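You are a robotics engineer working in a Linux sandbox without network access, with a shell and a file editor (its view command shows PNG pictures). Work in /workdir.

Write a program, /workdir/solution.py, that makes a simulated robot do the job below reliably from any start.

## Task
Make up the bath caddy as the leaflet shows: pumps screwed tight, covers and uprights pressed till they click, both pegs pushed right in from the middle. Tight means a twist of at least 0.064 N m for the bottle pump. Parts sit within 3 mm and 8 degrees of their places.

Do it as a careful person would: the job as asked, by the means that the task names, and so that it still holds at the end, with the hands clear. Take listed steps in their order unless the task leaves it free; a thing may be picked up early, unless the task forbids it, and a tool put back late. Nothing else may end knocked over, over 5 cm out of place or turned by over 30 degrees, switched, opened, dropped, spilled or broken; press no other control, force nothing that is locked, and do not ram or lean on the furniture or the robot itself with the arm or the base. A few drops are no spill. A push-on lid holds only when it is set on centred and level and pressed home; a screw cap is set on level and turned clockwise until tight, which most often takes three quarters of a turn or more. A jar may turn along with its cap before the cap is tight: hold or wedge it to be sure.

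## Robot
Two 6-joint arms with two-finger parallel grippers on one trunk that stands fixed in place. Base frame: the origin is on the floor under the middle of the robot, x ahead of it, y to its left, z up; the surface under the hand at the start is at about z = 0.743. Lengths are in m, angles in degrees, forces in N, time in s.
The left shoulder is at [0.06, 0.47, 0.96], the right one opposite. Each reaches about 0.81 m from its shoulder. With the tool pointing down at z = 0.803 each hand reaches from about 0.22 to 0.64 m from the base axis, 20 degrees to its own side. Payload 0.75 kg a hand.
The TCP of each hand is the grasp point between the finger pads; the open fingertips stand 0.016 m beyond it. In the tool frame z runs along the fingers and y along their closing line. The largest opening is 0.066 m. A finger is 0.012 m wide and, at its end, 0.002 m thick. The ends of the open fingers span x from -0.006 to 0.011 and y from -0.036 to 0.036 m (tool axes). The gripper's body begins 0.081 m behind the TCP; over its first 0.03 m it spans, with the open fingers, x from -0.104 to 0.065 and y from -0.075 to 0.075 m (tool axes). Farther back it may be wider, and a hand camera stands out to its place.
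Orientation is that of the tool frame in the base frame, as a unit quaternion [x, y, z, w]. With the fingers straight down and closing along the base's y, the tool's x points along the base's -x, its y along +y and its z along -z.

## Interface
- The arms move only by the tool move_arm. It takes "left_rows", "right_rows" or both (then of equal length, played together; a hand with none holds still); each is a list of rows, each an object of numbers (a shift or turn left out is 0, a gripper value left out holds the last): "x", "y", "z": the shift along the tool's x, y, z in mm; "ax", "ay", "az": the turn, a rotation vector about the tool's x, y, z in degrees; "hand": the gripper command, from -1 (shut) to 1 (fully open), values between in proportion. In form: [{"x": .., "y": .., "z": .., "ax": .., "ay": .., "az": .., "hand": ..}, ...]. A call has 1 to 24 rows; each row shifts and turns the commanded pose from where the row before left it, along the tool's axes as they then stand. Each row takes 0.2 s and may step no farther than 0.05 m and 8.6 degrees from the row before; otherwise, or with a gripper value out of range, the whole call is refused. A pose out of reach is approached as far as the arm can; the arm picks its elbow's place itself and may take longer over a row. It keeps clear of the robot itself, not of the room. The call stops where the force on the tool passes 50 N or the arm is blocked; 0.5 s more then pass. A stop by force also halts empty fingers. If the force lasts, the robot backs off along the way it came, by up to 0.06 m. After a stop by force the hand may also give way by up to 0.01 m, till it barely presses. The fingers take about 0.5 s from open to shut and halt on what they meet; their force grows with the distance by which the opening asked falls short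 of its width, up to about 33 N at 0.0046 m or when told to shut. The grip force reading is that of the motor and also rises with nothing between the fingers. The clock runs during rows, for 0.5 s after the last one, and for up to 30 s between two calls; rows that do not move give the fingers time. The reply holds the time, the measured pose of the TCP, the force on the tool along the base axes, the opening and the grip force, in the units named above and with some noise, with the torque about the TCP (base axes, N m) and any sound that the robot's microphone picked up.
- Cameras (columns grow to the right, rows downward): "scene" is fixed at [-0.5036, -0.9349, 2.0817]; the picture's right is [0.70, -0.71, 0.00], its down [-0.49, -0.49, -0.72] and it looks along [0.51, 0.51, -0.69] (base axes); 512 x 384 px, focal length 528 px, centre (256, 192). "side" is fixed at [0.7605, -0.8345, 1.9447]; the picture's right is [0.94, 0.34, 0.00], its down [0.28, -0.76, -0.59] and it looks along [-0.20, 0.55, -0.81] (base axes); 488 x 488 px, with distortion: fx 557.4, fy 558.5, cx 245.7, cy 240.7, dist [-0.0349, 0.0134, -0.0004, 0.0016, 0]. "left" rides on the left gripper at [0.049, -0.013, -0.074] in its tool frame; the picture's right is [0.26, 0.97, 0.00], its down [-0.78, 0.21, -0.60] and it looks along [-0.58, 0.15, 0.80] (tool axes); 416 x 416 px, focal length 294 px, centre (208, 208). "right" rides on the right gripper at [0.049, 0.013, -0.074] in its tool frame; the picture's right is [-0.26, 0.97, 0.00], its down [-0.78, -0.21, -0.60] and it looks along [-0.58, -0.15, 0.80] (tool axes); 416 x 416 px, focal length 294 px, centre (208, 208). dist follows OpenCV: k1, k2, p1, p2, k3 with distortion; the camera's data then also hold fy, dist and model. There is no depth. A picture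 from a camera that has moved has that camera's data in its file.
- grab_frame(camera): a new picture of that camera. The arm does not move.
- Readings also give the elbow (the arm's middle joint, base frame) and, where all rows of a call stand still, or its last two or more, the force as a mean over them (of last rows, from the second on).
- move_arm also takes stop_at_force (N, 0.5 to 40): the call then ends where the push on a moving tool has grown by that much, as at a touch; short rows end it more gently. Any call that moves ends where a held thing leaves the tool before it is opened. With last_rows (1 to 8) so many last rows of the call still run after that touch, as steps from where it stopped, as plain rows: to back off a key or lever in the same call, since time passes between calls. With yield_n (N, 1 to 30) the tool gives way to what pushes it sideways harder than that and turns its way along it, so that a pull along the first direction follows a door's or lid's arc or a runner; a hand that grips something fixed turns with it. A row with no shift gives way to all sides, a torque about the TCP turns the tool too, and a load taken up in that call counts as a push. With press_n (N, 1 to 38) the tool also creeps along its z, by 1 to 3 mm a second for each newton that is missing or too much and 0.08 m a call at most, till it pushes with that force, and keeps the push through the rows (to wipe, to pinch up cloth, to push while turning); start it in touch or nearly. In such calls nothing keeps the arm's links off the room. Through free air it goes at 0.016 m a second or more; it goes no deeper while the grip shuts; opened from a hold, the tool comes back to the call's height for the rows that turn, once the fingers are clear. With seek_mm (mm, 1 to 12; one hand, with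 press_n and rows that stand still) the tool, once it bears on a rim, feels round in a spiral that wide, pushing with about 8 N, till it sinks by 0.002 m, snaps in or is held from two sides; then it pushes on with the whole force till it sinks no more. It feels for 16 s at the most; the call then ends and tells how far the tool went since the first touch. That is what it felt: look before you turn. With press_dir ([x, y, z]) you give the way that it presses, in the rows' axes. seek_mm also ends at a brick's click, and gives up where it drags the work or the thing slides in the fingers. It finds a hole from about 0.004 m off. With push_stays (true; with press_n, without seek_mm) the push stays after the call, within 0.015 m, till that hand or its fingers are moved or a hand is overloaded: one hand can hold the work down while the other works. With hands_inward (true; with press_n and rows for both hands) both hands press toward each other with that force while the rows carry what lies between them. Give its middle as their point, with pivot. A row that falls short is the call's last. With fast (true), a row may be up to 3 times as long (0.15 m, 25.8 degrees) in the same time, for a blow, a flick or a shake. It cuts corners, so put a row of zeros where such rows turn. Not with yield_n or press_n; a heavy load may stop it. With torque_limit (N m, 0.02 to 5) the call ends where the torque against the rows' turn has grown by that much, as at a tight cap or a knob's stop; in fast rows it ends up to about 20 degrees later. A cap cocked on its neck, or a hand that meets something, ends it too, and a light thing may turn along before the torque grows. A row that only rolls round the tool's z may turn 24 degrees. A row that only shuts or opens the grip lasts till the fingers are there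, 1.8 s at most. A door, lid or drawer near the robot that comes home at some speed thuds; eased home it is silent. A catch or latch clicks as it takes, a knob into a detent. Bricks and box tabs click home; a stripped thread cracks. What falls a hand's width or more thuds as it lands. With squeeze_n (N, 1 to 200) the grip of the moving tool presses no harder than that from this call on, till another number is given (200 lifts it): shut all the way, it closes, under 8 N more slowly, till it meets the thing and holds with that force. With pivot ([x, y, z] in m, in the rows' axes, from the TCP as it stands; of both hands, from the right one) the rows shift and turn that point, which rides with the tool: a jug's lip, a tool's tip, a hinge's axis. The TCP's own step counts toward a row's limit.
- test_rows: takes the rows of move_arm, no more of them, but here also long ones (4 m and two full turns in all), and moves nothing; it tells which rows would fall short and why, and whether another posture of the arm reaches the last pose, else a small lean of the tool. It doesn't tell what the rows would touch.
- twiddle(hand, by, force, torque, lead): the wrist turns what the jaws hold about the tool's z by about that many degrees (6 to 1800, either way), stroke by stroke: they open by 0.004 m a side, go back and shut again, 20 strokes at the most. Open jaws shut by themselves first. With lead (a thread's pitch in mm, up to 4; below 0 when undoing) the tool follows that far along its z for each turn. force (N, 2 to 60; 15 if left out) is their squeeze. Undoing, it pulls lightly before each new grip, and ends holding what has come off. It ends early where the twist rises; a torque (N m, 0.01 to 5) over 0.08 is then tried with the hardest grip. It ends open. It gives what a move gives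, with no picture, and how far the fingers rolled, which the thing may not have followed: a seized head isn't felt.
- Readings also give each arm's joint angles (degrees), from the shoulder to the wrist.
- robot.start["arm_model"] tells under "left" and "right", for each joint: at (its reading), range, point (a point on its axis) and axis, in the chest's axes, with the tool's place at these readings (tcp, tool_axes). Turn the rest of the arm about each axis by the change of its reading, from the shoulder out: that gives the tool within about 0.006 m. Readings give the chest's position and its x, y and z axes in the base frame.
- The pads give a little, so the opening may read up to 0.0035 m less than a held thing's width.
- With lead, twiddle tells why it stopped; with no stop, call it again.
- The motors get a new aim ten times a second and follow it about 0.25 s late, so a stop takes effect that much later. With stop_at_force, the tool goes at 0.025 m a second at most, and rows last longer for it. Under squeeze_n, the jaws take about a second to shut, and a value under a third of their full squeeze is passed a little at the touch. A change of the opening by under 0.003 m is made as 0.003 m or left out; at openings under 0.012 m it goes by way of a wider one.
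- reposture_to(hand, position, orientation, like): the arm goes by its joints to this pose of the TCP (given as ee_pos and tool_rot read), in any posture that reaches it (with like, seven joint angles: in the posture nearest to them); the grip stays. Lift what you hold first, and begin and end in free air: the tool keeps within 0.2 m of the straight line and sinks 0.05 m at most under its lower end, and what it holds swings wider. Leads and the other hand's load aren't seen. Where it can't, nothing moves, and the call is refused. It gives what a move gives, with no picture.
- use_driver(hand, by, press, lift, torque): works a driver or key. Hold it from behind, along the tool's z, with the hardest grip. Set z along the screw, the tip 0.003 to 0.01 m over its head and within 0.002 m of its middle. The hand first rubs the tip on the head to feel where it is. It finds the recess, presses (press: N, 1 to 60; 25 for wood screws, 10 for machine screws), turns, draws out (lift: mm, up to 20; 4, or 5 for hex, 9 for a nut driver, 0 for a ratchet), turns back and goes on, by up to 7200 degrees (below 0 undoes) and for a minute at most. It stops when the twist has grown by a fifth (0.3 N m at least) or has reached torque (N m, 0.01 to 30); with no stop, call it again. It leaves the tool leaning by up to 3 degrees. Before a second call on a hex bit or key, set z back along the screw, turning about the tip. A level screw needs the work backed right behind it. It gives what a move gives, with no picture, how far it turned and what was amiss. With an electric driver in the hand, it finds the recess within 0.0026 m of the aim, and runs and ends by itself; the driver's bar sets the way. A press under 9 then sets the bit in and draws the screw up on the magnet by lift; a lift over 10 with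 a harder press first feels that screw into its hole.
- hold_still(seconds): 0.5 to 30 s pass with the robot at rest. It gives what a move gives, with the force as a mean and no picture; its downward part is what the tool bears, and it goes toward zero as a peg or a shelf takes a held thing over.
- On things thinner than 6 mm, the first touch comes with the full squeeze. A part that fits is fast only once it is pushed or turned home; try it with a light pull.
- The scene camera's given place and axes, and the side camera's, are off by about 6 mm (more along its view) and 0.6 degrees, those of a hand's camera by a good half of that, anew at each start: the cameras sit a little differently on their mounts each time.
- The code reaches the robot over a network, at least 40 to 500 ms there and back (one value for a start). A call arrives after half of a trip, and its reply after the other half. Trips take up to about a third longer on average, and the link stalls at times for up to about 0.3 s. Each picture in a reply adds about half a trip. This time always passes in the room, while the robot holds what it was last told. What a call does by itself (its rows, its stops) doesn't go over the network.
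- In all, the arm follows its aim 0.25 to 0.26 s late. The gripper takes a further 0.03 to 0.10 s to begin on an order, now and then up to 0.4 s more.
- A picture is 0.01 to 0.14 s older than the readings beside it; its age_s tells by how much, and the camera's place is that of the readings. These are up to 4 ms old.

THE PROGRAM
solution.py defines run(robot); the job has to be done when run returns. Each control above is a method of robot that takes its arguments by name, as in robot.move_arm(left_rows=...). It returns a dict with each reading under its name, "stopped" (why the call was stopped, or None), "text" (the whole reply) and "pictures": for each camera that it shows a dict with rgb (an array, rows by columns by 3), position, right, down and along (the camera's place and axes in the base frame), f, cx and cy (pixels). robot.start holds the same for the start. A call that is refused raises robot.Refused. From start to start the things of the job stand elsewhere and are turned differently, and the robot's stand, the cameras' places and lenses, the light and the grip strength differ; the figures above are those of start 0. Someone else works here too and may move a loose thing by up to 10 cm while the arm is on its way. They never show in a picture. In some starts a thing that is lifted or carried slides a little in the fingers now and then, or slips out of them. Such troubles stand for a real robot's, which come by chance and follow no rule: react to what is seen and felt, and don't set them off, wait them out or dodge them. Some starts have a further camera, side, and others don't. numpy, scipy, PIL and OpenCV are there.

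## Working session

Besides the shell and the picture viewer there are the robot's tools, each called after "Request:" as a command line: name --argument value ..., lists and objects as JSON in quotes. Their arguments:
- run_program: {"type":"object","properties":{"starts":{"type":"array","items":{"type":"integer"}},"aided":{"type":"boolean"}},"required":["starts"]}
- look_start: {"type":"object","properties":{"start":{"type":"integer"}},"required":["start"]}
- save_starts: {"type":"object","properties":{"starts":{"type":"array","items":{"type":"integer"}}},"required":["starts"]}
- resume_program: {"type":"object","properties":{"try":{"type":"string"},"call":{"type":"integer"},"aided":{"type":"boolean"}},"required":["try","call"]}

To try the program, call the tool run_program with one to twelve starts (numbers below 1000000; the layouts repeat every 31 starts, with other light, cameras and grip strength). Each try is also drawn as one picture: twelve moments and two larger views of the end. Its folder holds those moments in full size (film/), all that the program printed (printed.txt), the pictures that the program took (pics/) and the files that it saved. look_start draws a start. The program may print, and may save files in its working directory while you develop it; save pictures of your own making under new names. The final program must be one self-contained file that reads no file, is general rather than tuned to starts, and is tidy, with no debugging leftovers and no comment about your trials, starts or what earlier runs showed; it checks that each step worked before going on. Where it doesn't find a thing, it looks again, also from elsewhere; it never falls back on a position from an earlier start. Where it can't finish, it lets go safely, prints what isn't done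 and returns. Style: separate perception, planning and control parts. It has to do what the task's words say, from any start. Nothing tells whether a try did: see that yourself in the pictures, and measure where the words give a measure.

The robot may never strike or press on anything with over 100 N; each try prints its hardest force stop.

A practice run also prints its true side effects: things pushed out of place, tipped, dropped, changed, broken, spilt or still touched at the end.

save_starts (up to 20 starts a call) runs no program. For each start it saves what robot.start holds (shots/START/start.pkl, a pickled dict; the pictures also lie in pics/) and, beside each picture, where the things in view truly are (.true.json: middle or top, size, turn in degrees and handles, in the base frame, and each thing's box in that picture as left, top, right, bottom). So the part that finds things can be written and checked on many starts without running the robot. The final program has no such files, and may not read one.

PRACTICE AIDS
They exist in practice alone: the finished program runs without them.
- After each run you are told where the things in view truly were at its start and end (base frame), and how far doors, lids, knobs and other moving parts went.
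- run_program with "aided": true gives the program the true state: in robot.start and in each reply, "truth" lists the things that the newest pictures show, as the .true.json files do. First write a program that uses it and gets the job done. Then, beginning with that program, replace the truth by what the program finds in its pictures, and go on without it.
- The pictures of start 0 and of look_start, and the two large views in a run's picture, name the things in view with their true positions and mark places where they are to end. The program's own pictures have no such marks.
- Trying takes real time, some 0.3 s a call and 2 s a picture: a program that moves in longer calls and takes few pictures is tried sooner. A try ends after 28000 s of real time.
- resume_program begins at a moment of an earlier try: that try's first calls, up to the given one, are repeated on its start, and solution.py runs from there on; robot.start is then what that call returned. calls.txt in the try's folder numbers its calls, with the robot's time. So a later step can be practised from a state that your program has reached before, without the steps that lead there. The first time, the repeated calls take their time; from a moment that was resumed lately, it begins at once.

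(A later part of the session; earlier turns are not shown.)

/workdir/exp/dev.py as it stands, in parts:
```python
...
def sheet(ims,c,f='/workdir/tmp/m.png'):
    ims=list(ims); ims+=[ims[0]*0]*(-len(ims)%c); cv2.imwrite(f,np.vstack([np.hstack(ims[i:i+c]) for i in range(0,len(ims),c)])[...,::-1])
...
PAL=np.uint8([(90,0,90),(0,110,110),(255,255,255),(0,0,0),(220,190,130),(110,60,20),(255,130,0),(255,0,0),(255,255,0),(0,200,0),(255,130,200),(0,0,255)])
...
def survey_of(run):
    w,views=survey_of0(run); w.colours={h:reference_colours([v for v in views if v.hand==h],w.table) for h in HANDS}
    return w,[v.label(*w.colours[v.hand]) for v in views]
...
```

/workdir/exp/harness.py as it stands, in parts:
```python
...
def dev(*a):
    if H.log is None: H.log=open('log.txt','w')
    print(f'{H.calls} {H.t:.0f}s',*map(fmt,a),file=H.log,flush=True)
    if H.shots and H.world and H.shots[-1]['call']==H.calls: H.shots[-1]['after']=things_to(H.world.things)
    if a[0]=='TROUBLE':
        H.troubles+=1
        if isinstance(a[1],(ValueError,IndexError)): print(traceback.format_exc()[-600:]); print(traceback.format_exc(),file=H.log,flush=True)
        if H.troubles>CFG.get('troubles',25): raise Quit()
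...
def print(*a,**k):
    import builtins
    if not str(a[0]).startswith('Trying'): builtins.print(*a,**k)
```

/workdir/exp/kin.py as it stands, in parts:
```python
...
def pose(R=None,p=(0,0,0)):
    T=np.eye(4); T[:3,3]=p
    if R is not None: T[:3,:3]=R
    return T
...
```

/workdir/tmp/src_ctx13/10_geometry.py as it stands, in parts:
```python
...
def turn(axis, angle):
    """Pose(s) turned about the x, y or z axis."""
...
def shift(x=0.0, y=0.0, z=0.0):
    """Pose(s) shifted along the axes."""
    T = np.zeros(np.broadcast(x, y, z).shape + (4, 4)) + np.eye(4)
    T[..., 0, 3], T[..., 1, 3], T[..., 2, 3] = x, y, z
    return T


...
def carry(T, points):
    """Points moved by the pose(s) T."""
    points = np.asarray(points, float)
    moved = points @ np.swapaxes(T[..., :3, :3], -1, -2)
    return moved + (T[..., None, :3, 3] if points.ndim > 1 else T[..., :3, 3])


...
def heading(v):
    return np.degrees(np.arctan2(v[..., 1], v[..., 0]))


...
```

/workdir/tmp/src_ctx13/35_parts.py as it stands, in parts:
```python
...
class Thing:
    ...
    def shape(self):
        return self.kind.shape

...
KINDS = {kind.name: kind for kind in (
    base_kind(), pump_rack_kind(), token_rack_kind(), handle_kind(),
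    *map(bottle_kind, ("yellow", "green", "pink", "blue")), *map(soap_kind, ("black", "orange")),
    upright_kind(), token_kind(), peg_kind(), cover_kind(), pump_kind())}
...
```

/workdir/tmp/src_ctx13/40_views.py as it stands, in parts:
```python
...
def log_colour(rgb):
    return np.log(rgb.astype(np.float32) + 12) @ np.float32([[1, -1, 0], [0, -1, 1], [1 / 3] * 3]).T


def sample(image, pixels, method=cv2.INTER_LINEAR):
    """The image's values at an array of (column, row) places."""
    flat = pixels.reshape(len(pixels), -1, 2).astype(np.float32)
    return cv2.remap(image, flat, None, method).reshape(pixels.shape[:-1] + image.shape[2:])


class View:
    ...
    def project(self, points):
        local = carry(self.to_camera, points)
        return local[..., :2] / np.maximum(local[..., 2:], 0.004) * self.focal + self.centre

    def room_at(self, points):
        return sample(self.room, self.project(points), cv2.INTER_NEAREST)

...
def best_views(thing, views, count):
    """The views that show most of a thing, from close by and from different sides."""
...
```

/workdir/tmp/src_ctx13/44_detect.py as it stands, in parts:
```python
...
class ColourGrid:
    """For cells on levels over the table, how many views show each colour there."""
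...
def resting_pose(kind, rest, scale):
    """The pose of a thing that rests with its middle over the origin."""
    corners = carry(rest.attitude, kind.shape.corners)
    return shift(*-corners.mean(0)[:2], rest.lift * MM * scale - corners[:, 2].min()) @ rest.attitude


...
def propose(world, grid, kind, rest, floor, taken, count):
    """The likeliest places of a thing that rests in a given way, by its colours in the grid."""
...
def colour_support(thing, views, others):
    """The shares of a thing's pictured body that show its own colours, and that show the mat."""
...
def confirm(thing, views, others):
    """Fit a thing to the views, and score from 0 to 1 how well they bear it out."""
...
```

Request:
run_program --starts '[93,41,43,44,47,51]'

```text
start 93: the program ran to its end; ended at 2946 s after 1198 calls; force stops 0; side effects: none; picture: runs/051_start93/film.png
truly, at the start (base frame, m): caddy base middle [0.416, -0.022, 0.758], turned -1.0 degrees; blue refill bottle middle [0.529, 0.121, 0.789], turned 22.0 degrees; pink refill bottle middle [0.634, 0.449, 0.789], turned 38.0 degrees; green refill bottle middle [0.523, 0.343, 0.789], turned -38.0 degrees; yellow refill bottle middle [0.566, 0.236, 0.789], turned 127.0 degrees; orange wrapped soap middle [0.685, -0.436, 0.774], turned 140.0 degrees; black wrapped soap middle [0.407, -0.526, 0.774], turned 5.0 degrees; wooden bath token middle [0.594, -0.382, 0.783], turned -86.0 degrees; caddy handle middle [0.356, -0.286, 0.75], turned -84.0 degrees; locking peg middle [0.525, -0.429, 0.752], turned 65.0 degrees; locking peg middle [0.5, -0.319, 0.752], turned 123.0 degrees; bottle pump middle [0.525, 0.459, 0.757], turned -26.0 degrees; clear pump cover middle [0.393,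 0.147, 0.77], turned -110.0 degrees; bottle pump middle [0.415, 0.301, 0.763], turned 137.0 degrees; clear pump cover middle [0.311, 0.194, 0.763], turned 74.0 degrees; bottle pump middle [0.454, 0.224, 0.8], turned -86.0 degrees
truly, at the end (base frame, m): caddy base middle [0.396, -0.04, 0.758], turned -66.0 degrees; blue refill bottle middle [0.406, 0.034, 0.795], turned -157.0 degrees; pink refill bottle middle [0.459, -0.083, 0.795], turned -66.0 degrees; green refill bottle middle [0.334, 0.002, 0.795], turned -66.0 degrees; yellow refill bottle middle [0.386, -0.114, 0.795], turned 112.0 degrees; orange wrapped soap middle [0.432, -0.025, 0.781], turned 113.0 degrees; black wrapped soap middle [0.361, -0.056, 0.781], turned -67.0 degrees; wooden bath token middle [0.396, -0.041, 0.786], turned -66.0 degrees; caddy handle middle [0.397, -0.04, 0.908], turned 114.0 degrees; locking peg middle [0.439, -0.138, 0.923], turned -67.0 degrees; locking peg middle [0.354, 0.058, 0.923], turned 113.0 degrees; bottle pump middle [0.406, 0.034, 0.816], turned -138.0 degrees; clear pump cover middle [0.406, 0.034, 0.846], turned -40.0 degrees; bottle pump middle [0.386, -0.114, 0.816], turned -91.0 degrees; clear pump cover middle [0.459, -0.083, 0.846], turned 84.0 degrees; bottle pump middle [0.334, 0.002, 0.816], turned 172.0 degrees
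done 20 of 20; troubles 3 cpu 198

start 41: the program ran to its end; ended at 3759 s after 1649 calls; force stops 0; side effects: none; picture: runs/051_start41/film.png
truly, at the start (base frame, m): caddy base middle [0.506, 0.031, 0.752], turned 6.0 degrees; blue refill bottle middle [0.586, 0.334, 0.782], turned -104.0 degrees; pink refill bottle middle [0.56, 0.206, 0.782], turned -96.0 degrees; green refill bottle middle [0.502, 0.546, 0.782], turned -114.0 degrees; yellow refill bottle middle [0.501, 0.472, 0.782], turned 139.0 degrees; orange wrapped soap middle [0.699, -0.258, 0.768], turned -14.0 degrees; black wrapped soap middle [0.52, -0.104, 0.768], turned -119.0 degrees; wooden bath token middle [0.59, -0.296, 0.776], turned -84.0 degrees; caddy handle middle [0.407, -0.205, 0.744], turned -58.0 degrees; locking peg middle [0.426, -0.374, 0.747], turned -115.0 degrees; locking peg middle [0.526, -0.36, 0.747], turned 3.0 degrees; bottle pump middle [0.366, 0.537, 0.751], turned 55.0 degrees; clear pump cover middle [0.296, 0.217, 0.757], turned -117.0 degrees; bottle pump middle [0.396, 0.415, 0.792], turned -43.0 degrees; clear pump cover middle [0.267, 0.291, 0.757], turned -21.0 degrees; bottle pump middle [0.428, 0.302, 0.792], turned -84.0 degrees
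truly, at the end (base frame, m): caddy base middle [0.402, 0.009, 0.759], turned 91.0 degrees; blue refill bottle middle [0.366, -0.066, 0.797], turned 91.0 degrees; pink refill bottle middle [0.364, 0.071, 0.791], turned -180.0 degrees; green refill bottle middle [0.441, -0.048, 0.797], turned -89.0 degrees; yellow refill bottle middle [0.438, 0.073, 0.791], turned -90.0 degrees; orange wrapped soap middle [0.365, 0.011, 0.78], turned 91.0 degrees; black wrapped soap middle [0.44, 0.012, 0.78], turned -89.0 degrees; wooden bath token middle [0.402, 0.012, 0.785], turned -89.0 degrees; caddy handle middle [0.403, -0.205, 0.744], turned -60.0 degrees; locking peg middle [0.426, -0.374, 0.747], turned -115.0 degrees; locking peg middle [0.526, -0.36, 0.747], turned 3.0 degrees; bottle pump middle [0.438, 0.074, 0.811], turned -121.0 degrees; clear pump cover middle [0.296, 0.217, 0.757], turned -117.0 degrees; bottle pump middle [0.441, -0.047, 0.82], turned -124.0 degrees; clear pump cover middle [0.267, 0.291, 0.757], turned -21.0 degrees; bottle pump middle [0.364, 0.072, 0.811], turned -16.0 degrees
done 9 of 20; troubles 26 cpu 589

start 43: the program ran to its end; ended at 2371 s after 1051 calls; force stops 0; side effects: none; picture: runs/051_start43/film.png
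truly, at the start (base frame, m): caddy base middle [0.44, 0.016, 0.758], turned -20.0 degrees; blue refill bottle middle [0.649, 0.485, 0.786], turned -92.0 degrees; pink refill bottle middle [0.581, 0.176, 0.786], turned -73.0 degrees; green refill bottle middle [0.364, 0.334, 0.786], turned -132.0 degrees; yellow refill bottle middle [0.632, 0.274, 0.786], turned 86.0 degrees; orange wrapped soap middle [0.328, -0.16, 0.773], turned 29.0 degrees; black wrapped soap middle [0.43, -0.356, 0.773], turned -37.0 degrees; wooden bath token middle [0.548, -0.339, 0.78], turned -96.0 degrees; caddy handle middle [0.322, -0.333, 0.75], turned 92.0 degrees; locking peg middle [0.487, -0.445, 0.753], turned 62.0 degrees; locking peg middle [0.456, -0.293, 0.753], turned 76.0 degrees; bottle pump middle [0.492, 0.448, 0.757], turned 158.0 degrees; clear pump cover middle [0.355, 0.193, 0.763], turned 180.0 degrees; bottle pump middle [0.519, 0.339, 0.796], turned -96.0 degrees; clear pump cover middle [0.432, 0.29, 0.763], turned 149.0 degrees; bottle pump middle [0.512, 0.279, 0.796], turned -96.0 degrees
truly, at the end (base frame, m): caddy base middle [0.385, -0.024, 0.758], turned -66.0 degrees; blue refill bottle middle [0.394, 0.043, 0.792], turned -156.0 degrees; pink refill bottle middle [0.44, -0.062, 0.792], turned -156.0 degrees; green refill bottle middle [0.329, 0.014, 0.792], turned -157.0 degrees; yellow refill bottle middle [0.376, -0.092, 0.792], turned 24.0 degrees; orange wrapped soap middle [0.418, -0.009, 0.779], turned 114.0 degrees; black wrapped soap middle [0.352, -0.039, 0.779], turned 114.0 degrees; wooden bath token middle [0.385, -0.024, 0.783], turned -66.0 degrees; caddy handle middle [0.385, -0.023, 0.894], turned -66.0 degrees; locking peg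 middle [0.424, -0.113, 0.907], turned -66.0 degrees; locking peg middle [0.345, 0.064, 0.907], turned 113.0 degrees; bottle pump middle [0.44, -0.062, 0.811], turned 180.0 degrees; clear pump cover middle [0.44, -0.062, 0.838], turned 82.0 degrees; bottle pump middle [0.376, -0.092, 0.811], turned -160.0 degrees; clear pump cover middle [0.394, 0.043, 0.838], turned -92.0 degrees; bottle pump middle [0.329, 0.014, 0.811], turned -141.0 degrees
done 20 of 20; troubles 1 cpu 143

start 44: the program ran to its end; ended at 2448 s after 1106 calls; force stops 0; side effects: none; picture: runs/051_start44/film.png
truly, at the start (base frame, m): caddy base middle [0.417, -0.136, 0.754], turned -2.0 degrees; blue refill bottle middle [0.447, 0.379, 0.783], turned -133.0 degrees; pink refill bottle middle [0.349, -0.009, 0.783], turned -178.0 degrees; green refill bottle middle [0.595, 0.269, 0.783], turned 69.0 degrees; yellow refill bottle middle [0.427, 0.035, 0.783], turned 157.0 degrees; orange wrapped soap middle [0.3, -0.316, 0.769], turned -114.0 degrees; black wrapped soap middle [0.54, -0.025, 0.769], turned 40.0 degrees; wooden bath token middle [0.568, -0.431, 0.777], turned -93.0 degrees; caddy handle middle [0.376, -0.368, 0.746], turned -93.0 degrees; locking peg middle [0.451, -0.419, 0.748], turned 56.0 degrees; locking peg middle [0.514, -0.336, 0.748], turned -112.0 degrees; bottle pump middle [0.525, 0.428, 0.754], turned 127.0 degrees; clear pump cover middle [0.31, 0.068, 0.759], turned 3.0 degrees; bottle pump middle [0.485, 0.313, 0.794], turned 103.0 degrees; clear pump cover middle [0.348, 0.126, 0.765], turned -94.0 degrees; bottle pump middle [0.5, 0.185, 0.794], turned -93.0 degrees
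truly, at the end (base frame, m): caddy base middle [0.316, -0.047, 0.754], turned 87.0 degrees; blue refill bottle middle [0.277, -0.106, 0.789], turned -3.0 degrees; pink refill bottle middle [0.282, 0.015, 0.789], turned -3.0 degrees; green refill bottle middle [0.351, -0.109, 0.789], turned -93.0 degrees; yellow refill bottle middle [0.357, 0.012, 0.789], turned 87.0 degrees; orange wrapped soap middle [0.279, -0.045, 0.775], turned -93.0 degrees; black wrapped soap middle [0.353, -0.049, 0.775], turned 87.0 degrees; wooden bath token middle [0.317, -0.047, 0.78], turned -93.0 degrees; caddy handle middle [0.316, -0.046, 0.895], turned 87.0 degrees; locking peg middle [0.311, -0.147, 0.909], turned -93.0 degrees; locking peg middle [0.322, 0.054, 0.909], turned 87.0 degrees; bottle pump middle [0.277, -0.106, 0.809], turned 52.0 degrees; clear pump cover middle [0.357, 0.012, 0.837], turned 69.0 degrees; bottle pump middle [0.351, -0.109, 0.809], turned -109.0 degrees; clear pump cover middle [0.277, -0.106, 0.837], turned 42.0 degrees; bottle pump middle [0.282, 0.015, 0.809], turned 130.0 degrees
done 20 of 20; troubles 0 cpu 166

start 47: the program ran to its end; ended at 3154 s after 1364 calls; force stops 0; side effects: none; picture: runs/051_start47/film.png
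truly, at the start (base frame, m): caddy base middle [0.423, -0.043, 0.754], turned 93.0 degrees; blue refill bottle middle [0.275, 0.432, 0.785], turned -76.0 degrees; pink refill bottle middle [0.563, -0.149, 0.785], turned -159.0 degrees; green refill bottle middle [0.352, 0.186, 0.785], turned -73.0 degrees; yellow refill bottle middle [0.565, -0.047, 0.785], turned 69.0 degrees; orange wrapped soap middle [0.608, -0.504, 0.771], turned 87.0 degrees; black wrapped soap middle [0.465, -0.234, 0.771], turned 152.0 degrees; wooden bath token middle [0.573, -0.404, 0.779], turned -87.0 degrees; caddy handle middle [0.299, -0.33, 0.746], turned -90.0 degrees; locking peg middle [0.398, -0.272, 0.749], turned -110.0 degrees; locking peg middle [0.395, -0.412, 0.749], turned 0.0 degrees; bottle pump middle [0.472, 0.41, 0.753], turned -55.0 degrees; clear pump cover middle [0.276, 0.149, 0.76], turned 71.0 degrees; bottle pump middle [0.577, 0.214, 0.759], turned 178.0 degrees; clear pump cover middle [0.285, 0.241, 0.76], turned -87.0 degrees; bottle pump middle [0.405, 0.182, 0.753], turned 6.0 degrees
truly, at the end (base frame, m): caddy base middle [0.382, -0.05, 0.754], turned 113.0 degrees; blue refill bottle middle [0.392, 0.024, 0.791], turned -157.0 degrees; pink refill bottle middle [0.443, -0.094, 0.791], turned -157.0 degrees; green refill bottle middle [0.32, -0.007, 0.791], turned -67.0 degrees; yellow refill bottle middle [0.372, -0.124, 0.791], turned 113.0 degrees; orange wrapped soap middle [0.418, -0.035, 0.777], turned -67.0 degrees; black wrapped soap middle [0.346, -0.066, 0.777], turned 114.0 degrees; wooden bath token middle [0.381, -0.049, 0.782], turned -67.0 degrees; caddy handle middle [0.382, -0.05, 0.904], turned 113.0 degrees; locking peg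 middle [0.34, 0.048, 0.919], turned 114.0 degrees; locking peg middle [0.423, -0.148, 0.919], turned -67.0 degrees; bottle pump middle [0.443, -0.094, 0.813], turned -10.0 degrees; clear pump cover middle [0.392, 0.024, 0.843], turned 105.0 degrees; bottle pump middle [0.392, 0.024, 0.813], turned 135.0 degrees; clear pump cover middle [0.443, -0.094, 0.843], turned 82.0 degrees; bottle pump middle [0.372, -0.124, 0.813], turned 168.0 degrees
done 20 of 20; troubles 11 cpu 232

start 51: the program ran to its end; ended at 2780 s after 1211 calls; force stops 0; side effects: none; picture: runs/051_start51/film.png
truly, at the start (base frame, m): caddy base middle [0.53, -0.144, 0.749], turned -171.0 degrees; blue refill bottle middle [0.36, 0.266, 0.778], turned 136.0 degrees; pink refill bottle middle [0.682, 0.158, 0.778], turned -151.0 degrees; green refill bottle middle [0.682, 0.388, 0.778], turned -35.0 degrees; yellow refill bottle middle [0.421, 0.396, 0.778], turned 2.0 degrees; orange wrapped soap middle [0.67, -0.433, 0.764], turned -20.0 degrees; black wrapped soap middle [0.315, -0.203, 0.764], turned -82.0 degrees; wooden bath token middle [0.558, -0.463, 0.772], turned -96.0 degrees; caddy handle middle [0.314, -0.407, 0.741], turned -78.0 degrees; locking peg middle [0.413, -0.468, 0.743], turned 144.0 degrees; locking peg middle [0.476, -0.467, 0.743], turned -127.0 degrees; bottle pump middle [0.601, 0.233, 0.748], turned -63.0 degrees; clear pump cover middle [0.376, 0.075, 0.754], turned -64.0 degrees; bottle pump middle [0.531, 0.218, 0.788], turned -96.0 degrees; clear pump cover middle [0.428, 0.159, 0.754], turned -156.0 degrees; bottle pump middle [0.485, 0.09, 0.748], turned -7.0 degrees
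truly, at the end (base frame, m): caddy base middle [0.364, -0.016, 0.749], turned -96.0 degrees; blue refill bottle middle [0.321, -0.071, 0.783], turned -97.0 degrees; pink refill bottle middle [0.334, 0.048, 0.783], turned 173.0 degrees; green refill bottle middle [0.394, -0.079, 0.783], turned -96.0 degrees; yellow refill bottle middle [0.407, 0.04, 0.783], turned 84.0 degrees; orange wrapped soap middle [0.329, -0.011, 0.77], turned -96.0 degrees; black wrapped soap middle [0.401, -0.02, 0.77], turned 84.0 degrees; wooden bath token middle [0.364, -0.015, 0.775], turned -96.0 degrees; caddy handle middle [0.364, -0.015, 0.888], turned 84.0 degrees; locking peg middle [0.376, 0.083, 0.902], turned 84.0 degrees; locking peg middle [0.355, -0.111, 0.902], turned -96.0 degrees; bottle pump middle [0.394, -0.079, 0.803], turned 105.0 degrees; clear pump cover middle [0.394, -0.079, 0.831], turned -166.0 degrees; bottle pump middle [0.321, -0.071, 0.803], turned 115.0 degrees; clear pump cover middle [0.321, -0.071, 0.831], turned 107.0 degrees; bottle pump middle [0.407, 0.04, 0.803], turned 47.0 degrees
done 20 of 20; troubles 2 cpu 177
```

```bash
cd /workdir && tools/brief 051_start41 70 | cut -c1-170
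```

```text
358 704s ===== back left pump cpu 85 real 845
358 704s MOVE pump left 10 final cost 0.49 2.60 at [366.5 533.8 749.8] tilt 16.1 q [4 29 116 12 50 -153]
394 792s TROUBLE the caddy is not where it was
438 883s MOVE pump left 8 final cost 1.48 2.90 at [549.5 87.8 755.2] tilt 44.5 q [-28 51 81 -69 31 100]
453 914s TROUBLE the caddy is not where it was
491 987s MOVE pump left 6 final cost 1.50 2.22 at [532.7 103.9 749.3] tilt 45.9 q [-22 58 68 -57 55 108]
540 1088s TROUBLE the caddy is not where it was
571 1154s MOVE pump left 6 final cost 1.43 2.17 at [510.6 186 750.1] tilt 46.0 q [-14 57 69 -50 70 121]
626 1272s TROUBLE the pump is not seen where it was put
643 1309s MOVE pump left 9 final cost 0.86 3.16 at [290.9 205.8 789] tilt 36.4 q [-47 45 82 -3 90 -4]
647 1325s TROUBLE things have moved at the pump
662 1352s MOVE pump left 54 final cost 1.11 1.84 at [427.3 298.8 790.6] tilt 14.7 q [-31 30 97 11 65 38]
694 1427s TROUBLE the pump is not seen where it was put
711 1465s MOVE pump left 80 final cost 1.31 2.65 at [395.5 411.2 790.6] tilt 13.5 q [-11 22 109 2 62 3]
747 1537s TROUBLE the pump is not seen where it was put
954 2078s ===== front left pump cpu 273 real 3211
954 2078s MOVE pump right 55 final cost 2.81 3.63 at [366.6 -50.2 815.3] tilt 16.7 q [48 32 89 17 50 129]
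1022 2252s TROUBLE the caddy is not where it was
1046 2316s TROUBLE the caddy is not where it was
1066 2365s TROUBLE the caddy is not where it was
1089 2425s TROUBLE the caddy is not where it was
1107 2464s TROUBLE the caddy is not where it was
1132 2532s TROUBLE the caddy is not where it was
1156 2588s TROUBLE the caddy is not where it was
1180 2650s TROUBLE the caddy is not where it was
1180 2650s ===== front right pump cpu 390 real 4013
1195 2677s MOVE pump right 186 via cost 5.58 13.9 at [406.3 -74.5 786] tilt 19.9 q [46 35 95 9 31 109]
1201 2694s TROUBLE the fingers have met something at the pump
1223 2737s MOVE pump right 6 final cost 1.44 2.52 at [481.5 -221.8 750.1] tilt 46.0 q [11 49 87 54 63 -129]
1226 2744s TROUBLE things have moved at the pump
1365 3086s ===== back left pump cpu 431 real 4972
1365 3086s MOVE pump right 188 via cost 4.08 12.3 at [406.3 -74.5 786] tilt 28.0 q [38 40 87 36 47 86]
1369 3099s TROUBLE things have moved at the pump
1385 3127s TROUBLE search
1517 3419s MOVE pump right 10 final cost 3.75 5.40 at [650.9 -81.7 788.6] tilt 37.8 q [38 64 43 -27 43 -30]
1520 3426s TROUBLE things have moved at the pump
1535 3458s MOVE pump right 220 via cost 5.68 15.1 at [385.3 -12.3 790.9] tilt 15.5 q [55 41 77 -9 49 16]
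1538 3474s TROUBLE things have moved at the pump
1554 3503s MOVE pump right 39 final cost 3.00 7.52 at [382.2 -35.1 801.3] tilt 2.94 q [53 49 59 -2 70 44]
1560 3526s TROUBLE the fingers have met something at the pump
1561 3528s MOVE pump right 12 via cost 3.14 8.57 at [381.9 -34.5 801.6] tilt 2.50 q [53 49 61 -2 69 -136]
1565 3540s TROUBLE things have moved at the pump
1580 3563s MOVE pump right 217 via cost 6.29 15.9 at [398.9 -44.8 791.4] tilt 1.35 q [52 54 50 -1 77 68]
1582 3576s TROUBLE things have moved at the pump
1582 3576s ===== front left pump cpu 554 real 5507
1600 3627s TROUBLE the caddy is not where it was
1649 3758s TROUBLE the caddy is not where it was
```

View /workdir/runs/051_start41/film.png

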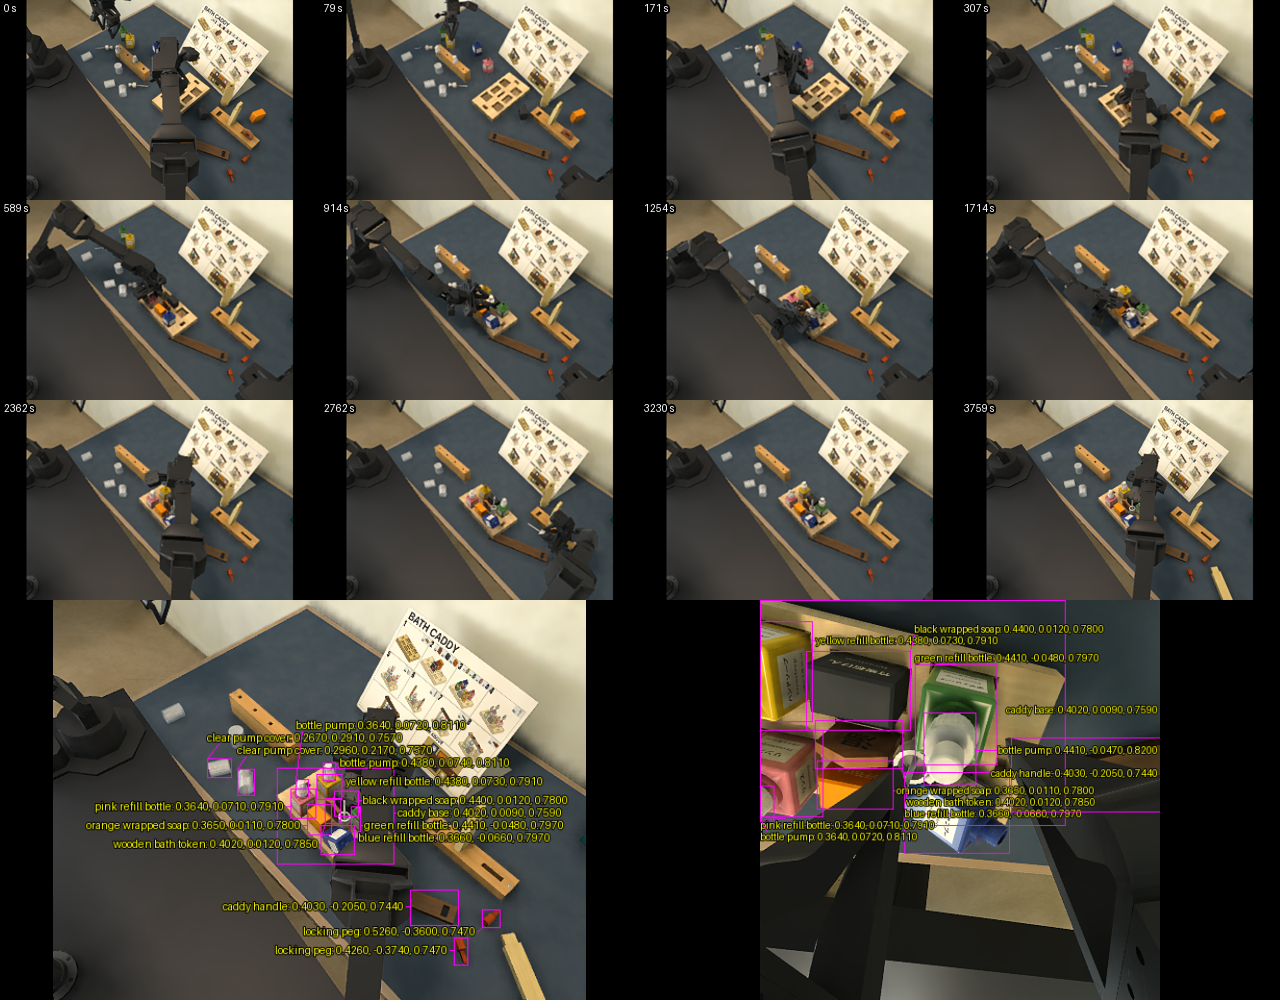

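```bash
cd /workdir && head -42 runs/051_start41/log.txt | cut -c1-230; ls runs/051_start41 | head -30; grep -n "def stations_for_base" -A32 src/54_grasps.py
```

```text
112 198s ===== survey cpu 47 real 245
112 198s bas97 lea0 pum96 tok96 yel86 gre77 pin82 blu74 bla74 ora87 upr87 upr82 tok69 peg59 peg54 cov96 cov94 cov88 cov69 pum88 pum86 pum82 pum80 k 0.98 lack ['handle']
112 198s MOVE base right 2 via cost 2.18 3.67 at [503.7 27.3 750.4] tilt 45.0 q [58 65 51 -51 46 83]
114 234s sight base 0.86 [1.1 0.1]
117 239s down [0.4 1.8 2.2 0.4 -0.1 -0.1] op 66.1 66.0
119 242s shut [0.6 0.1 -0.5 0 -0.2 0.4] op 45.1 45.2
120 244s lift [-2.7 -3.7 14.7 -1.1 1 -0.3]
123 247s load 0.77 [-0.1 0 0 -0 -0.5 -0] op 45.1
125 252s load 0.77 [-0 -0 0.1 -0.1 -0 0.2] op 45.1
126 255s put [0.2 3.1 7.5 1 0.5 -0.2]
129 260s ===== token cpu 57 real 318
129 260s MOVE token right 2 final cost 0.23 0.37 at [585.1 -300.3 773.6] tilt 14.8 q [12 51 62 16 68 91]
133 274s sight token 0.78 [0.3 0.4]
136 280s down [-0.1 0.1 -0.5 -0.2 -0 -0.3] op 31.8 31.8
137 282s shut [0.4 0.5 -0.5 -0.1 -0.2 0.3] op 6.60 7.81
138 283s lift [-0.3 -0.8 21.8 -0.2 0.1 0.2]
141 286s load 0.80 [0.1 0.1 0.1 -0.3 0.3 -0.1] op 6.60
143 291s load 0.80 [-0.2 0.1 0.5 -0.1 0 -0] op 6.60
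143 291s caddy 0.62 84 [0.7 -1.3 4.3 -0 0 0.6]
147 298s over [0.6 -0.3 -1.3 0.1 0 -0]
148 300s gate 21.5 [0.5 0 11.5 -0 0.1 -0]
149 302s bottom [0.6 1.8 1.8 0.3 -0 0.1]
154 308s caddy 0.58 90 [-0.2 -7.3 0.9 -0.2 0.1 -0.5]
154 308s inspect 0.28 [2.1 4.1] [0.6 4.5 0]
160 320s caddy 0.83 309 [0.1 6 2.6 -1.9 0 0.1]
160 320s inspect more 0.69 [1.3 1.2] [1.6 -0.1 -0.9]
160 320s ===== front black soap cpu 60 real 380
160 320s MOVE black soap right 158 final cost 0.55 1.32 at [516.4 -108 765.7] tilt 15.0 q [44 55 55 -16 66 -102]
163 329s sight black soap 0.37 [1.2 1.1]
167 335s down [-0.3 -1.2 -0.4 -0.2 0 -0.2] op 65.8 66.0
168 337s shut [-0.9 -1.4 -2.2 -0.2 0.1 -0.3] op 47.9 48.6
169 340s lift [-0.7 -0.5 22.9 -0.2 0.4 0.2]
171 341s load 0.73 [0.6 0.3 0 -0.4 -3.1 -0.2] op 47.9
174 345s load 0.87 [-0.2 -0.1 1.2 0.5 2.7 -0] op 47.9
174 345s caddy 0.67 96 [-0 1.5 -2.4 2.1 -0.3 0.2]
175 347s over [0.2 -0.1 -1.4 0.1 0.1 0.1]
176 350s gate 21.5 [-0.1 0.1 11.5 -0 0.1 0]
177 352s bottom [0.8 -0.7 -1.4 -0.1 0 0.2]
182 357s caddy 0.57 142 [1.4 -0.3 -3.1 -0.1 0.2 -0.1]
182 357s inspect 0.66 [1.4 2.5] [-0.4 0.1 0.9]
189 371s caddy 0.76 385 [-1.1 -0.5 4.5 -1.1 2 -0]
189 371s inspect more 0.84 [2.2 0.7] [1 -0.3 -1.8]
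calls.txt
cp112.pkl
cp1180.pkl
cp129.pkl
cp1365.pkl
cp1582.pkl
cp160.pkl
cp189.pkl
cp235.pkl
cp273.pkl
cp302.pkl
cp329.pkl
cp358.pkl
cp747.pkl
cp954.pkl
ctl.pkl
film
film.png
log.txt
pics
printed.txt
shots.pkl
solution.py
world.pkl
361:def stations_for_base(world):
362-    """Places for the base from which a hand can screw on every pump, best first, with the loose things in the way."""
363-    base = world.base
364-    x, y, spin = (grid.ravel() for grid in np.meshgrid(np.arange(0.3, 0.53, 0.008), np.arange(-0.2, 0.201, 0.008),
365-                                                       np.arange(-120, 121, 5)))
366-    poses = np.vstack([[base.pose], shift(x, y, world.table) @ turn("z", heading(base.pose[:, 0]) + spin)])
367-    necks = carry(poses, np.array([(*pocket, 0) for pocket in BOTTLE_POCKETS.values()]) * MM * world.scale)
368-    reach = reach_to(necks).max(1)
369-    wrist_reach = reach_to(carry(poses, [[-0.24, 0, 0], [0.24, 0, 0]])).max(1)      # the uprights come from the ends
370-    overhang = world.mat.distance(carry(poses, base.shape.corners[::2])).max(1)
371-    aside = np.abs(poses[:, 1, 3])              # far to one side, the other hand no longer reaches the base
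372-    costs = (np.r_[0, 2 + np.abs(spin) / 120] + 3 * np.linalg.norm(poses[:, :3, 3] - base.pose[:3, 3], axis=1)
373-             + 2 * poses[:, 0, 0] ** 2 + 6 * aside + 12 * np.abs(poses[:, 0, 3] - 0.4)
374-             + np.interp(aside, (0.06, 0.11), (0, 6))
375-             + np.dot([80, 40, 40], np.clip([reach - 0.555, wrist_reach - 0.56, overhang + 0.01], 0, 1)))
376-    fit = (reach < 0.587) & (overhang < 0.025)
377-    poses, costs, others = poses[fit], costs[fit], world.others(base)
378-    half, to_base = base.shape.corners.max(0)[:2], inverse(poses)
379-    gaps = np.array([(np.abs(carry(to_base, carry(thing.pose, thing.shape.skin[::3]))[..., :2]) - half).max(-1).min(-1)
380-                     for thing in others])
381-    fixed = np.array([[thing in world.fixtures] for thing in others])
382-    costs += np.where(gaps < 0.01, np.where(fixed, np.inf, 2.5), np.clip(1 - gaps / 0.025, 0, 1)).sum(0)
383-    return [(poses[i], [thing for thing, gap in zip(others, gaps[:, i]) if gap < 0.01])
384-            for i in np.argsort(costs)[:1500] if costs[i] < np.inf]
```

```bash
cd /workdir && cat exp/dev.py | head -70; grep -n "def label" -B2 -A32 src/40_views.py; grep -n "def reference_colours" -A22 src/40_views.py; grep -n "LABELS\|TINTS" src/3*.py src/40*.py | head; grep -n '"handle"' -A4 src/35_parts.py | head -30
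```

```text
import sys,pickle,glob,time,os
for f in sorted(glob.glob('/workdir/src/*.py')): exec(compile(open(f).read(),f,'exec'))
np.set_printoptions(precision=2,suppress=True,linewidth=220)
def World0(mounts):
    w=World(pickle.load(open('/workdir/shots/0/start.pkl','rb'))); w.calibration={h:Calibration(h,mounts[h]) for h in HANDS}; return w
def load(run):
    D=pickle.load(open(f'/workdir/runs/{run}/log.pkl','rb')); w=World0({e['hand']:e['mount'] for e in D['log']}); views=[]
    for e in D['log']:
        h=e['hand']; v=View(dict(rgb=e['rgb'],f=294.,cx=208,cy=208),h,e['motors'][h],e['opening'][h]).locate(w.calibration[h]); v.tag=e['tag']; views.append(v)
    return D['truth'],w,[v for v in views if v.tag not in('grip','own')]
def ortho(views,z,x0=.2,x1=.92,y0=-.7,y1=.7,res=.0015):
    nx,ny=int((x1-x0)/res),int((y1-y0)/res); S=[];W=[]
    for v in views:
        m=flatten(v,v.room,(x0,y0),(nx,ny),res,z,cv2.INTER_NEAREST)>0
        S.append(np.where(m[...,None],flatten(v,v.image,(x0,y0),(nx,ny),res,z),255)); W.append(m)
    S=np.sort(np.array(S),0); c=np.sum(W,0); out=np.take_along_axis(S,np.broadcast_to((c//2)[None,...,None],(1,ny,nx,3)),0)[0]
    return out.transpose(1,0,2)[::-1,::-1].copy(),lambda X:np.c_[ny-1-(X[:,1]-y0)/res,nx-1-(X[:,0]-x0)/res]
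def draw(im,pr,things):
    for t in things:
        for c in t.shape.solids: cv2.polylines(im,[cv2.convexHull((pr(carry(t.pose,c))*16).astype('i4'))],True,(255,0,255),1,cv2.LINE_AA,4)
        if t.kind.name in('upright','cover'): cv2.circle(im,tuple(pr(carry(t.pose,[[0,0,t.shape.corners[:,2].max()]]))[0].astype(int).tolist()),3,(0,255,0),-1)
def sheet(ims,c,f='/workdir/tmp/m.png'):
    ims=list(ims); ims+=[ims[0]*0]*(-len(ims)%c); cv2.imwrite(f,np.vstack([np.hstack(ims[i:i+c]) for i in range(0,len(ims),c)])[...,::-1])
def virt(v,p,half,size,up=UP):
    e=v.eye; z=unit(p-e); x=unit(np.cross(z,up)); Rv=np.array([x,np.cross(z,x),z]); f=size/2/half*np.linalg.norm(p-e)
    Kv=np.array([[f,0,size/2],[0,f,size/2],[0,0,1]]); K=np.array([[294,0,207.5],[0,294,207.5],[0,0,1]])
    im=cv2.warpPerspective(v.image,K@v.to_camera[:3,:3]@Rv.T@np.linalg.inv(Kv),(size,size),flags=cv2.INTER_CUBIC|cv2.WARP_INVERSE_MAP)
    def pr(X): Y=(X-e)@Rv.T@Kv.T; return Y[...,:2]/Y[...,2:]
    return im,pr
def compare(w,truth):
    pairs=[(t,min((a for a in w.things if all(p in t['name'] for p in a.kind.name.split()) and ('cover' in t['name'])==(a.kind.name=='cover')),key=lambda a:np.linalg.norm(a.middle-t['centre']),default=None)) for t in truth]
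    ok=[(np.array(t['centre']),a.middle) for t,a in pairs if a and np.linalg.norm(a.middle-t['centre'])<.02]; A,B=map(np.array,zip(*ok))
    R=Rotation.align_vectors(A-A.mean(0),B-B.mean(0))[0]; s=''; E=[]
    for t,a in pairs:
        e=np.linalg.norm(R.apply(a.middle-B.mean(0))+A.mean(0)-t['centre'])*1000 if a else 999; E.append(e)
        dt=abs(angle_between(a.pose[:3,2],UP)-t['tilt']) if a else 0
        if e>2.5 or dt>4: s+=f" !{t['name']} {e:.0f}mm {dt:.0f}deg"
    return f'off {(B-A).mean(0)*1000} med {np.median(E):.1f}'+s
PAL=np.uint8([(90,0,90),(0,110,110),(255,255,255),(0,0,0),(220,190,130),(110,60,20),(255,130,0),(255,0,0),(255,255,0),(0,200,0),(255,130,200),(0,0,255)])
exec(open('/workdir/exp/state.py').read())
MD=np.r_[[1000]*3,[57.3]*3]
class Run:
    def __init__(s,run):
        s.d=f'/workdir/runs/{run}'; s.w=world_from(s.d+'/world.pkl'); s.S={e['call']:e for e in pickle.load(open(s.d+'/shots.pkl','rb'))}
        fs=sorted((f for f in glob.glob(s.d+'/pics/*.png')),key=lambda f:int(os.path.basename(f).split('_')[0])); s.F=dict(zip(list(s.S)[::-1],fs[::-1]))
    def view(s,c):
        e=s.S[c]; v=View(dict(rgb=cv2.imread(s.F[c])[...,::-1],f=e.get('f',294.),cx=208,cy=208),e['hand'],e['motors'],e['opening']).locate(s.w.calibration[e['hand']]); return v.label(*s.w.colours[v.hand])
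    def at(s,c,when='before'):
        e=s.S[c]; w=s.w; w.things=things_from(e.get(when,e['before'])); w.base=w.named('base')[0]; s.load=None if e['load'] is None else w.things[e['load']]; return s.view(c)
def overlay(v,things,z=2):
    im=cv2.resize(v.image,None,fx=z,fy=z,interpolation=cv2.INTER_CUBIC)
    for e in find_edges([v],things,things,2):
        for p,h in zip(v.project(carry(e.thing.pose,e.thing.shape.points[e.index])),e.hits()): cv2.circle(im,tuple((((p+.5)*z-.5)*16).astype(int).tolist()),14,(0,255,0) if h>.5 else (255,0,255),-1,cv2.LINE_AA,4)
    return im
def survey_of(run):
    w,views=survey_of0(run); w.colours={h:reference_colours([v for v in views if v.hand==h],w.table) for h in HANDS}
    return w,[v.label(*w.colours[v.hand]) for v in views]
def survey_of0(run):
    d=f'/workdir/runs/{run}'
    if os.path.exists(d+'/shots.pkl'):
        R=Run(run); return R.w,[R.view(c) for g in R.w.extra['views'] for c in g]
    _,_,views=load(run); w=world_from(d+'/world.pkl')
    return w,[v.locate(w.calibration[v.hand]).label(*w.colours[v.hand]) for v in views]
SURVEYS=[os.path.basename(d) for p in ('011','028','032','036','037') for d in sorted(glob.glob(f'/workdir/runs/{p}_start*'),key=lambda s:int(s.split('start')[1]))]
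62-        return sample(self.room, self.project(points), cv2.INTER_NEAREST)
63-
64:    def label(self, mat, grey):
65-        """Name each pixel's colour, given how the mat and a grey look in this camera."""
66-        tint = log_colour(self.image) - np.float32(mat)
67-        on_mat = (np.abs(tint[..., :2]).max(-1) < 0.04) & (self.room > 0)
68-        if on_mat.mean() > 0.05:
69-            tint[..., 2] -= np.clip(np.percentile(tint[on_mat, 2], 60), -0.35, 0.35)
70-        centres = TINT_WEIGHT * np.float32([(grey - mat) * [1, 1, 0] * (name != "mat") + centre
71-                                            for name, tints in TINTS.items() for centre in tints])
72-        owners = np.uint8([LABELS.index(name) for name, tints in TINTS.items() for _ in tints])
73-        nearness = (tint * TINT_WEIGHT).reshape(-1, 3) @ centres.T - 0.5 * np.sum(centres ** 2, 1)
74-        self.labels = owners[nearness.argmax(1)].reshape(self.room.shape) * (self.room > 0)
75-        return self
76-
77-
78-def reference_colours(views, table):
79-    """The colours of the bluish mat and of the grey fingers in one camera's pictures of the table."""
80-    ground = np.array([(x, y, table) for x in np.arange(0.35, 0.75, 0.02) for y in np.arange(-0.5, 0.5, 0.02)])
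81-    colours = np.vstack([log_colour(sample(view.image, view.project(ground)))[view.room_at(ground) > 0]
82-                         for view in views])
83-    blueness = colours[:, 1] - colours[:, 0]
84-    mat = np.median(colours[np.abs(blueness - np.percentile(blueness, 70)) < 0.08], 0)
85-    return mat, np.median(np.vstack([log_colour(view.image[view.room == 0][::20]) for view in views]), 0)
86-
87-
88-def unhidden(points, eye, things):
89-    """Which of the points can be seen from the eye past the things."""
90-    seen = np.ones(len(points), bool)
91-    if not len(points):
92-        return seen
93-    points = points + unit(eye - points) * 3.5 * MM
94-    middle = points.mean(0)
95-    spread = np.linalg.norm(points - middle, axis=1).max()
96-    for thing in things:
78:def reference_colours(views, table):
79-    """The colours of the bluish mat and of the grey fingers in one camera's pictures of the table."""
80-    ground = np.array([(x, y, table) for x in np.arange(0.35, 0.75, 0.02) for y in np.arange(-0.5, 0.5, 0.02)])
81-    colours = np.vstack([log_colour(sample(view.image, view.project(ground)))[view.room_at(ground) > 0]
82-                         for view in views])
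83-    blueness = colours[:, 1] - colours[:, 0]
84-    mat = np.median(colours[np.abs(blueness - np.percentile(blueness, 70)) < 0.08], 0)
85-    return mat, np.median(np.vstack([log_colour(view.image[view.room == 0][::20]) for view in views]), 0)
86-
87-
88-def unhidden(points, eye, things):
89-    """Which of the points can be seen from the eye past the things."""
90-    seen = np.ones(len(points), bool)
91-    if not len(points):
92-        return seen
93-    points = points + unit(eye - points) * 3.5 * MM
94-    middle = points.mean(0)
95-    spread = np.linalg.norm(points - middle, axis=1).max()
96-    for thing in things:
97-        offset, sight = thing.middle - middle, unit(eye - middle)
98-        if np.linalg.norm(offset - sight * max(offset @ sight, 0)) < spread + thing.shape.radius:
99-            to_thing = inverse(thing.pose)
100-            seen[seen] = ~thing.shape.hides(carry(to_thing, points[seen]), carry(to_thing, eye))
src/40_views.py:7:TINTS = {
src/40_views.py:20:LABELS = ["unseen", *TINTS]
src/40_views.py:71:                                            for name, tints in TINTS.items() for centre in tints])
src/40_views.py:72:        owners = np.uint8([LABELS.index(name) for name, tints in TINTS.items() for _ in tints])
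149:    return Kind("handle", Shape([block(260, 38, (0, 11.8))], slots, 5), ("brown",), 180, (Rest(period=180),), pinches)
150-
151-
152-def peg_kind():
153-    shank = np.vstack([block((0, 18.3), 8.1, (0, 8)), block((18.3, 24.9), 4.1, (0, 4))])
--
206:    [Place("handle", (0, 0, 153), (30,), "upright")],
207-    [Place("peg", (102.2 * s, 0, 164.8), (), "upright", "squeeze", spin=90 - 90 * s, short=31) for s in (-1, 1)],
208-)
209-
210-
```

```bash
cd /workdir && export OMP_NUM_THREADS=1 && sed -n 5,30p src/40_views.py && cat > exp/h41.py <<'E'
exec(open('/workdir/exp/dev.py').read())
w,views=survey_of('051_start41'); k=KINDS['handle']
t=Thing(k,shift(.404,-.208,w.table)@turn('z',-58)@resting_pose(k,k.rests[0],w.scale),k.rests[0])
print('confirm',confirm(t,views,w.things),colour_support(t,best_views(t,views,7),w.things),t.middle)
vs=best_views(t,views,4)
sheet([v.image for v in vs]+[PAL[v.labels] for v in vs],4)
known=[x for x in w.things if x.kind.name in('base','leaflet') or 'rack' in x.kind.name]
g=ColourGrid(views,w.table,known)
for s,p in propose(w,g,k,k.rests[0],0.0,known,25)[:8]: print('%.2f'%s,p.middle,'%.0f'%heading(p.pose[:,0]),'%.2f'%confirm(p,views,known))
core=carry(t.pose,t.shape.core)
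for v in best_views(t,views,7):
    m=v.room_at(core)>0; c=np.median(log_colour(sample(v.image,v.project(core)))[m],0); mat,grey=w.colours[v.hand]; print(v.hand,c-mat-(grey-mat)*[1,1,0], 'mat',mat,'grey',grey)
E
python exp/h41.py
```

```text
# Tints: log red over green and log blue over green, against grey; and log brightness, against the mat.
# The mat's own tints are against its colour.
TINTS = {
    "mat": [(-0.03, 0.01, 0), (0.01, -0.02, -0.38), (-0.01, 0, -0.8)],
    "white": [(0.05, -0.03, 0.73), (0.01, -0.01, 0.37), (0.06, -0.1, -0.29)],
    "black": [(0.04, -0.01, -0.42), (-0.01, 0.03, -0.97)],
    "wood": [(0.18, -0.3, 0.64), (0.17, -0.49, 0.21), (0.15, -0.33, -0.38)],
    "brown": [(0.26, -0.18, -0.16), (0.17, -0.08, -0.97)],
    "orange": [(0.43, -0.49, 0.27), (0.49, -1.08, -0.03), (0.47, -0.51, -0.29)],
    "red": [(0.69, -0.27, -0.08), (0.87, -0.26, -0.65)],
    "yellow": [(0.26, -1.0, 0), (0.22, -1.68, -0.21)],
    "green": [(-0.2, -0.39, -0.31)],
    "pink": [(0.39, 0.07, 0.21)],
    "blue": [(-0.13, 0.35, -0.23), (-0.34, 0.55, -0.67)],
}
LABELS = ["unseen", *TINTS]
TINT_WEIGHT = np.float32([1.0, 0.86, 0.15])


def log_colour(rgb):
    return np.log(rgb.astype(np.float32) + 12) @ np.float32([[1, -1, 0], [0, -1, 1], [1 / 3] * 3]).T


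def sample(image, pixels, method=cv2.INTER_LINEAR):
    """The image's values at an array of (column, row) places."""
    flat = pixels.reshape(len(pixels), -1, 2).astype(np.float32)
confirm 0.4489096027440971 (np.float64(0.10714285714285714), np.float64(0.0037593984962406013)) [ 0.4  -0.21  0.74]
0.21 [ 0.38 -0.16  0.74] 124 0.26
0.17 [ 0.35 -0.13  0.74] 120 0.18
0.15 [ 0.38 -0.19  0.74] 113 0.07
0.13 [ 0.34 -0.11  0.74] 124 0.12
right [ 0.28 -0.37  0.15] mat [-0.11 -0.01  4.56] grey [-0.02 -0.08  4.04]
right [ 0.34 -0.48 -0.12] mat [-0.11 -0.01  4.56] grey [-0.02 -0.08  4.04]
right [ 0.3  -0.43 -0.11] mat [-0.11 -0.01  4.56] grey [-0.02 -0.08  4.04]
right [ 0.31 -0.43 -0.05] mat [-0.11 -0.01  4.56] grey [-0.02 -0.08  4.04]
right [ 0.3  -0.41 -0.07] mat [-0.11 -0.01  4.56] grey [-0.02 -0.08  4.04]
right [ 0.29 -0.36  0.05] mat [-0.11 -0.01  4.56] grey [-0.02 -0.08  4.04]
right [ 0.31 -0.44 -0.14] mat [-0.11 -0.01  4.56] grey [-0.02 -0.08  4.04]
```

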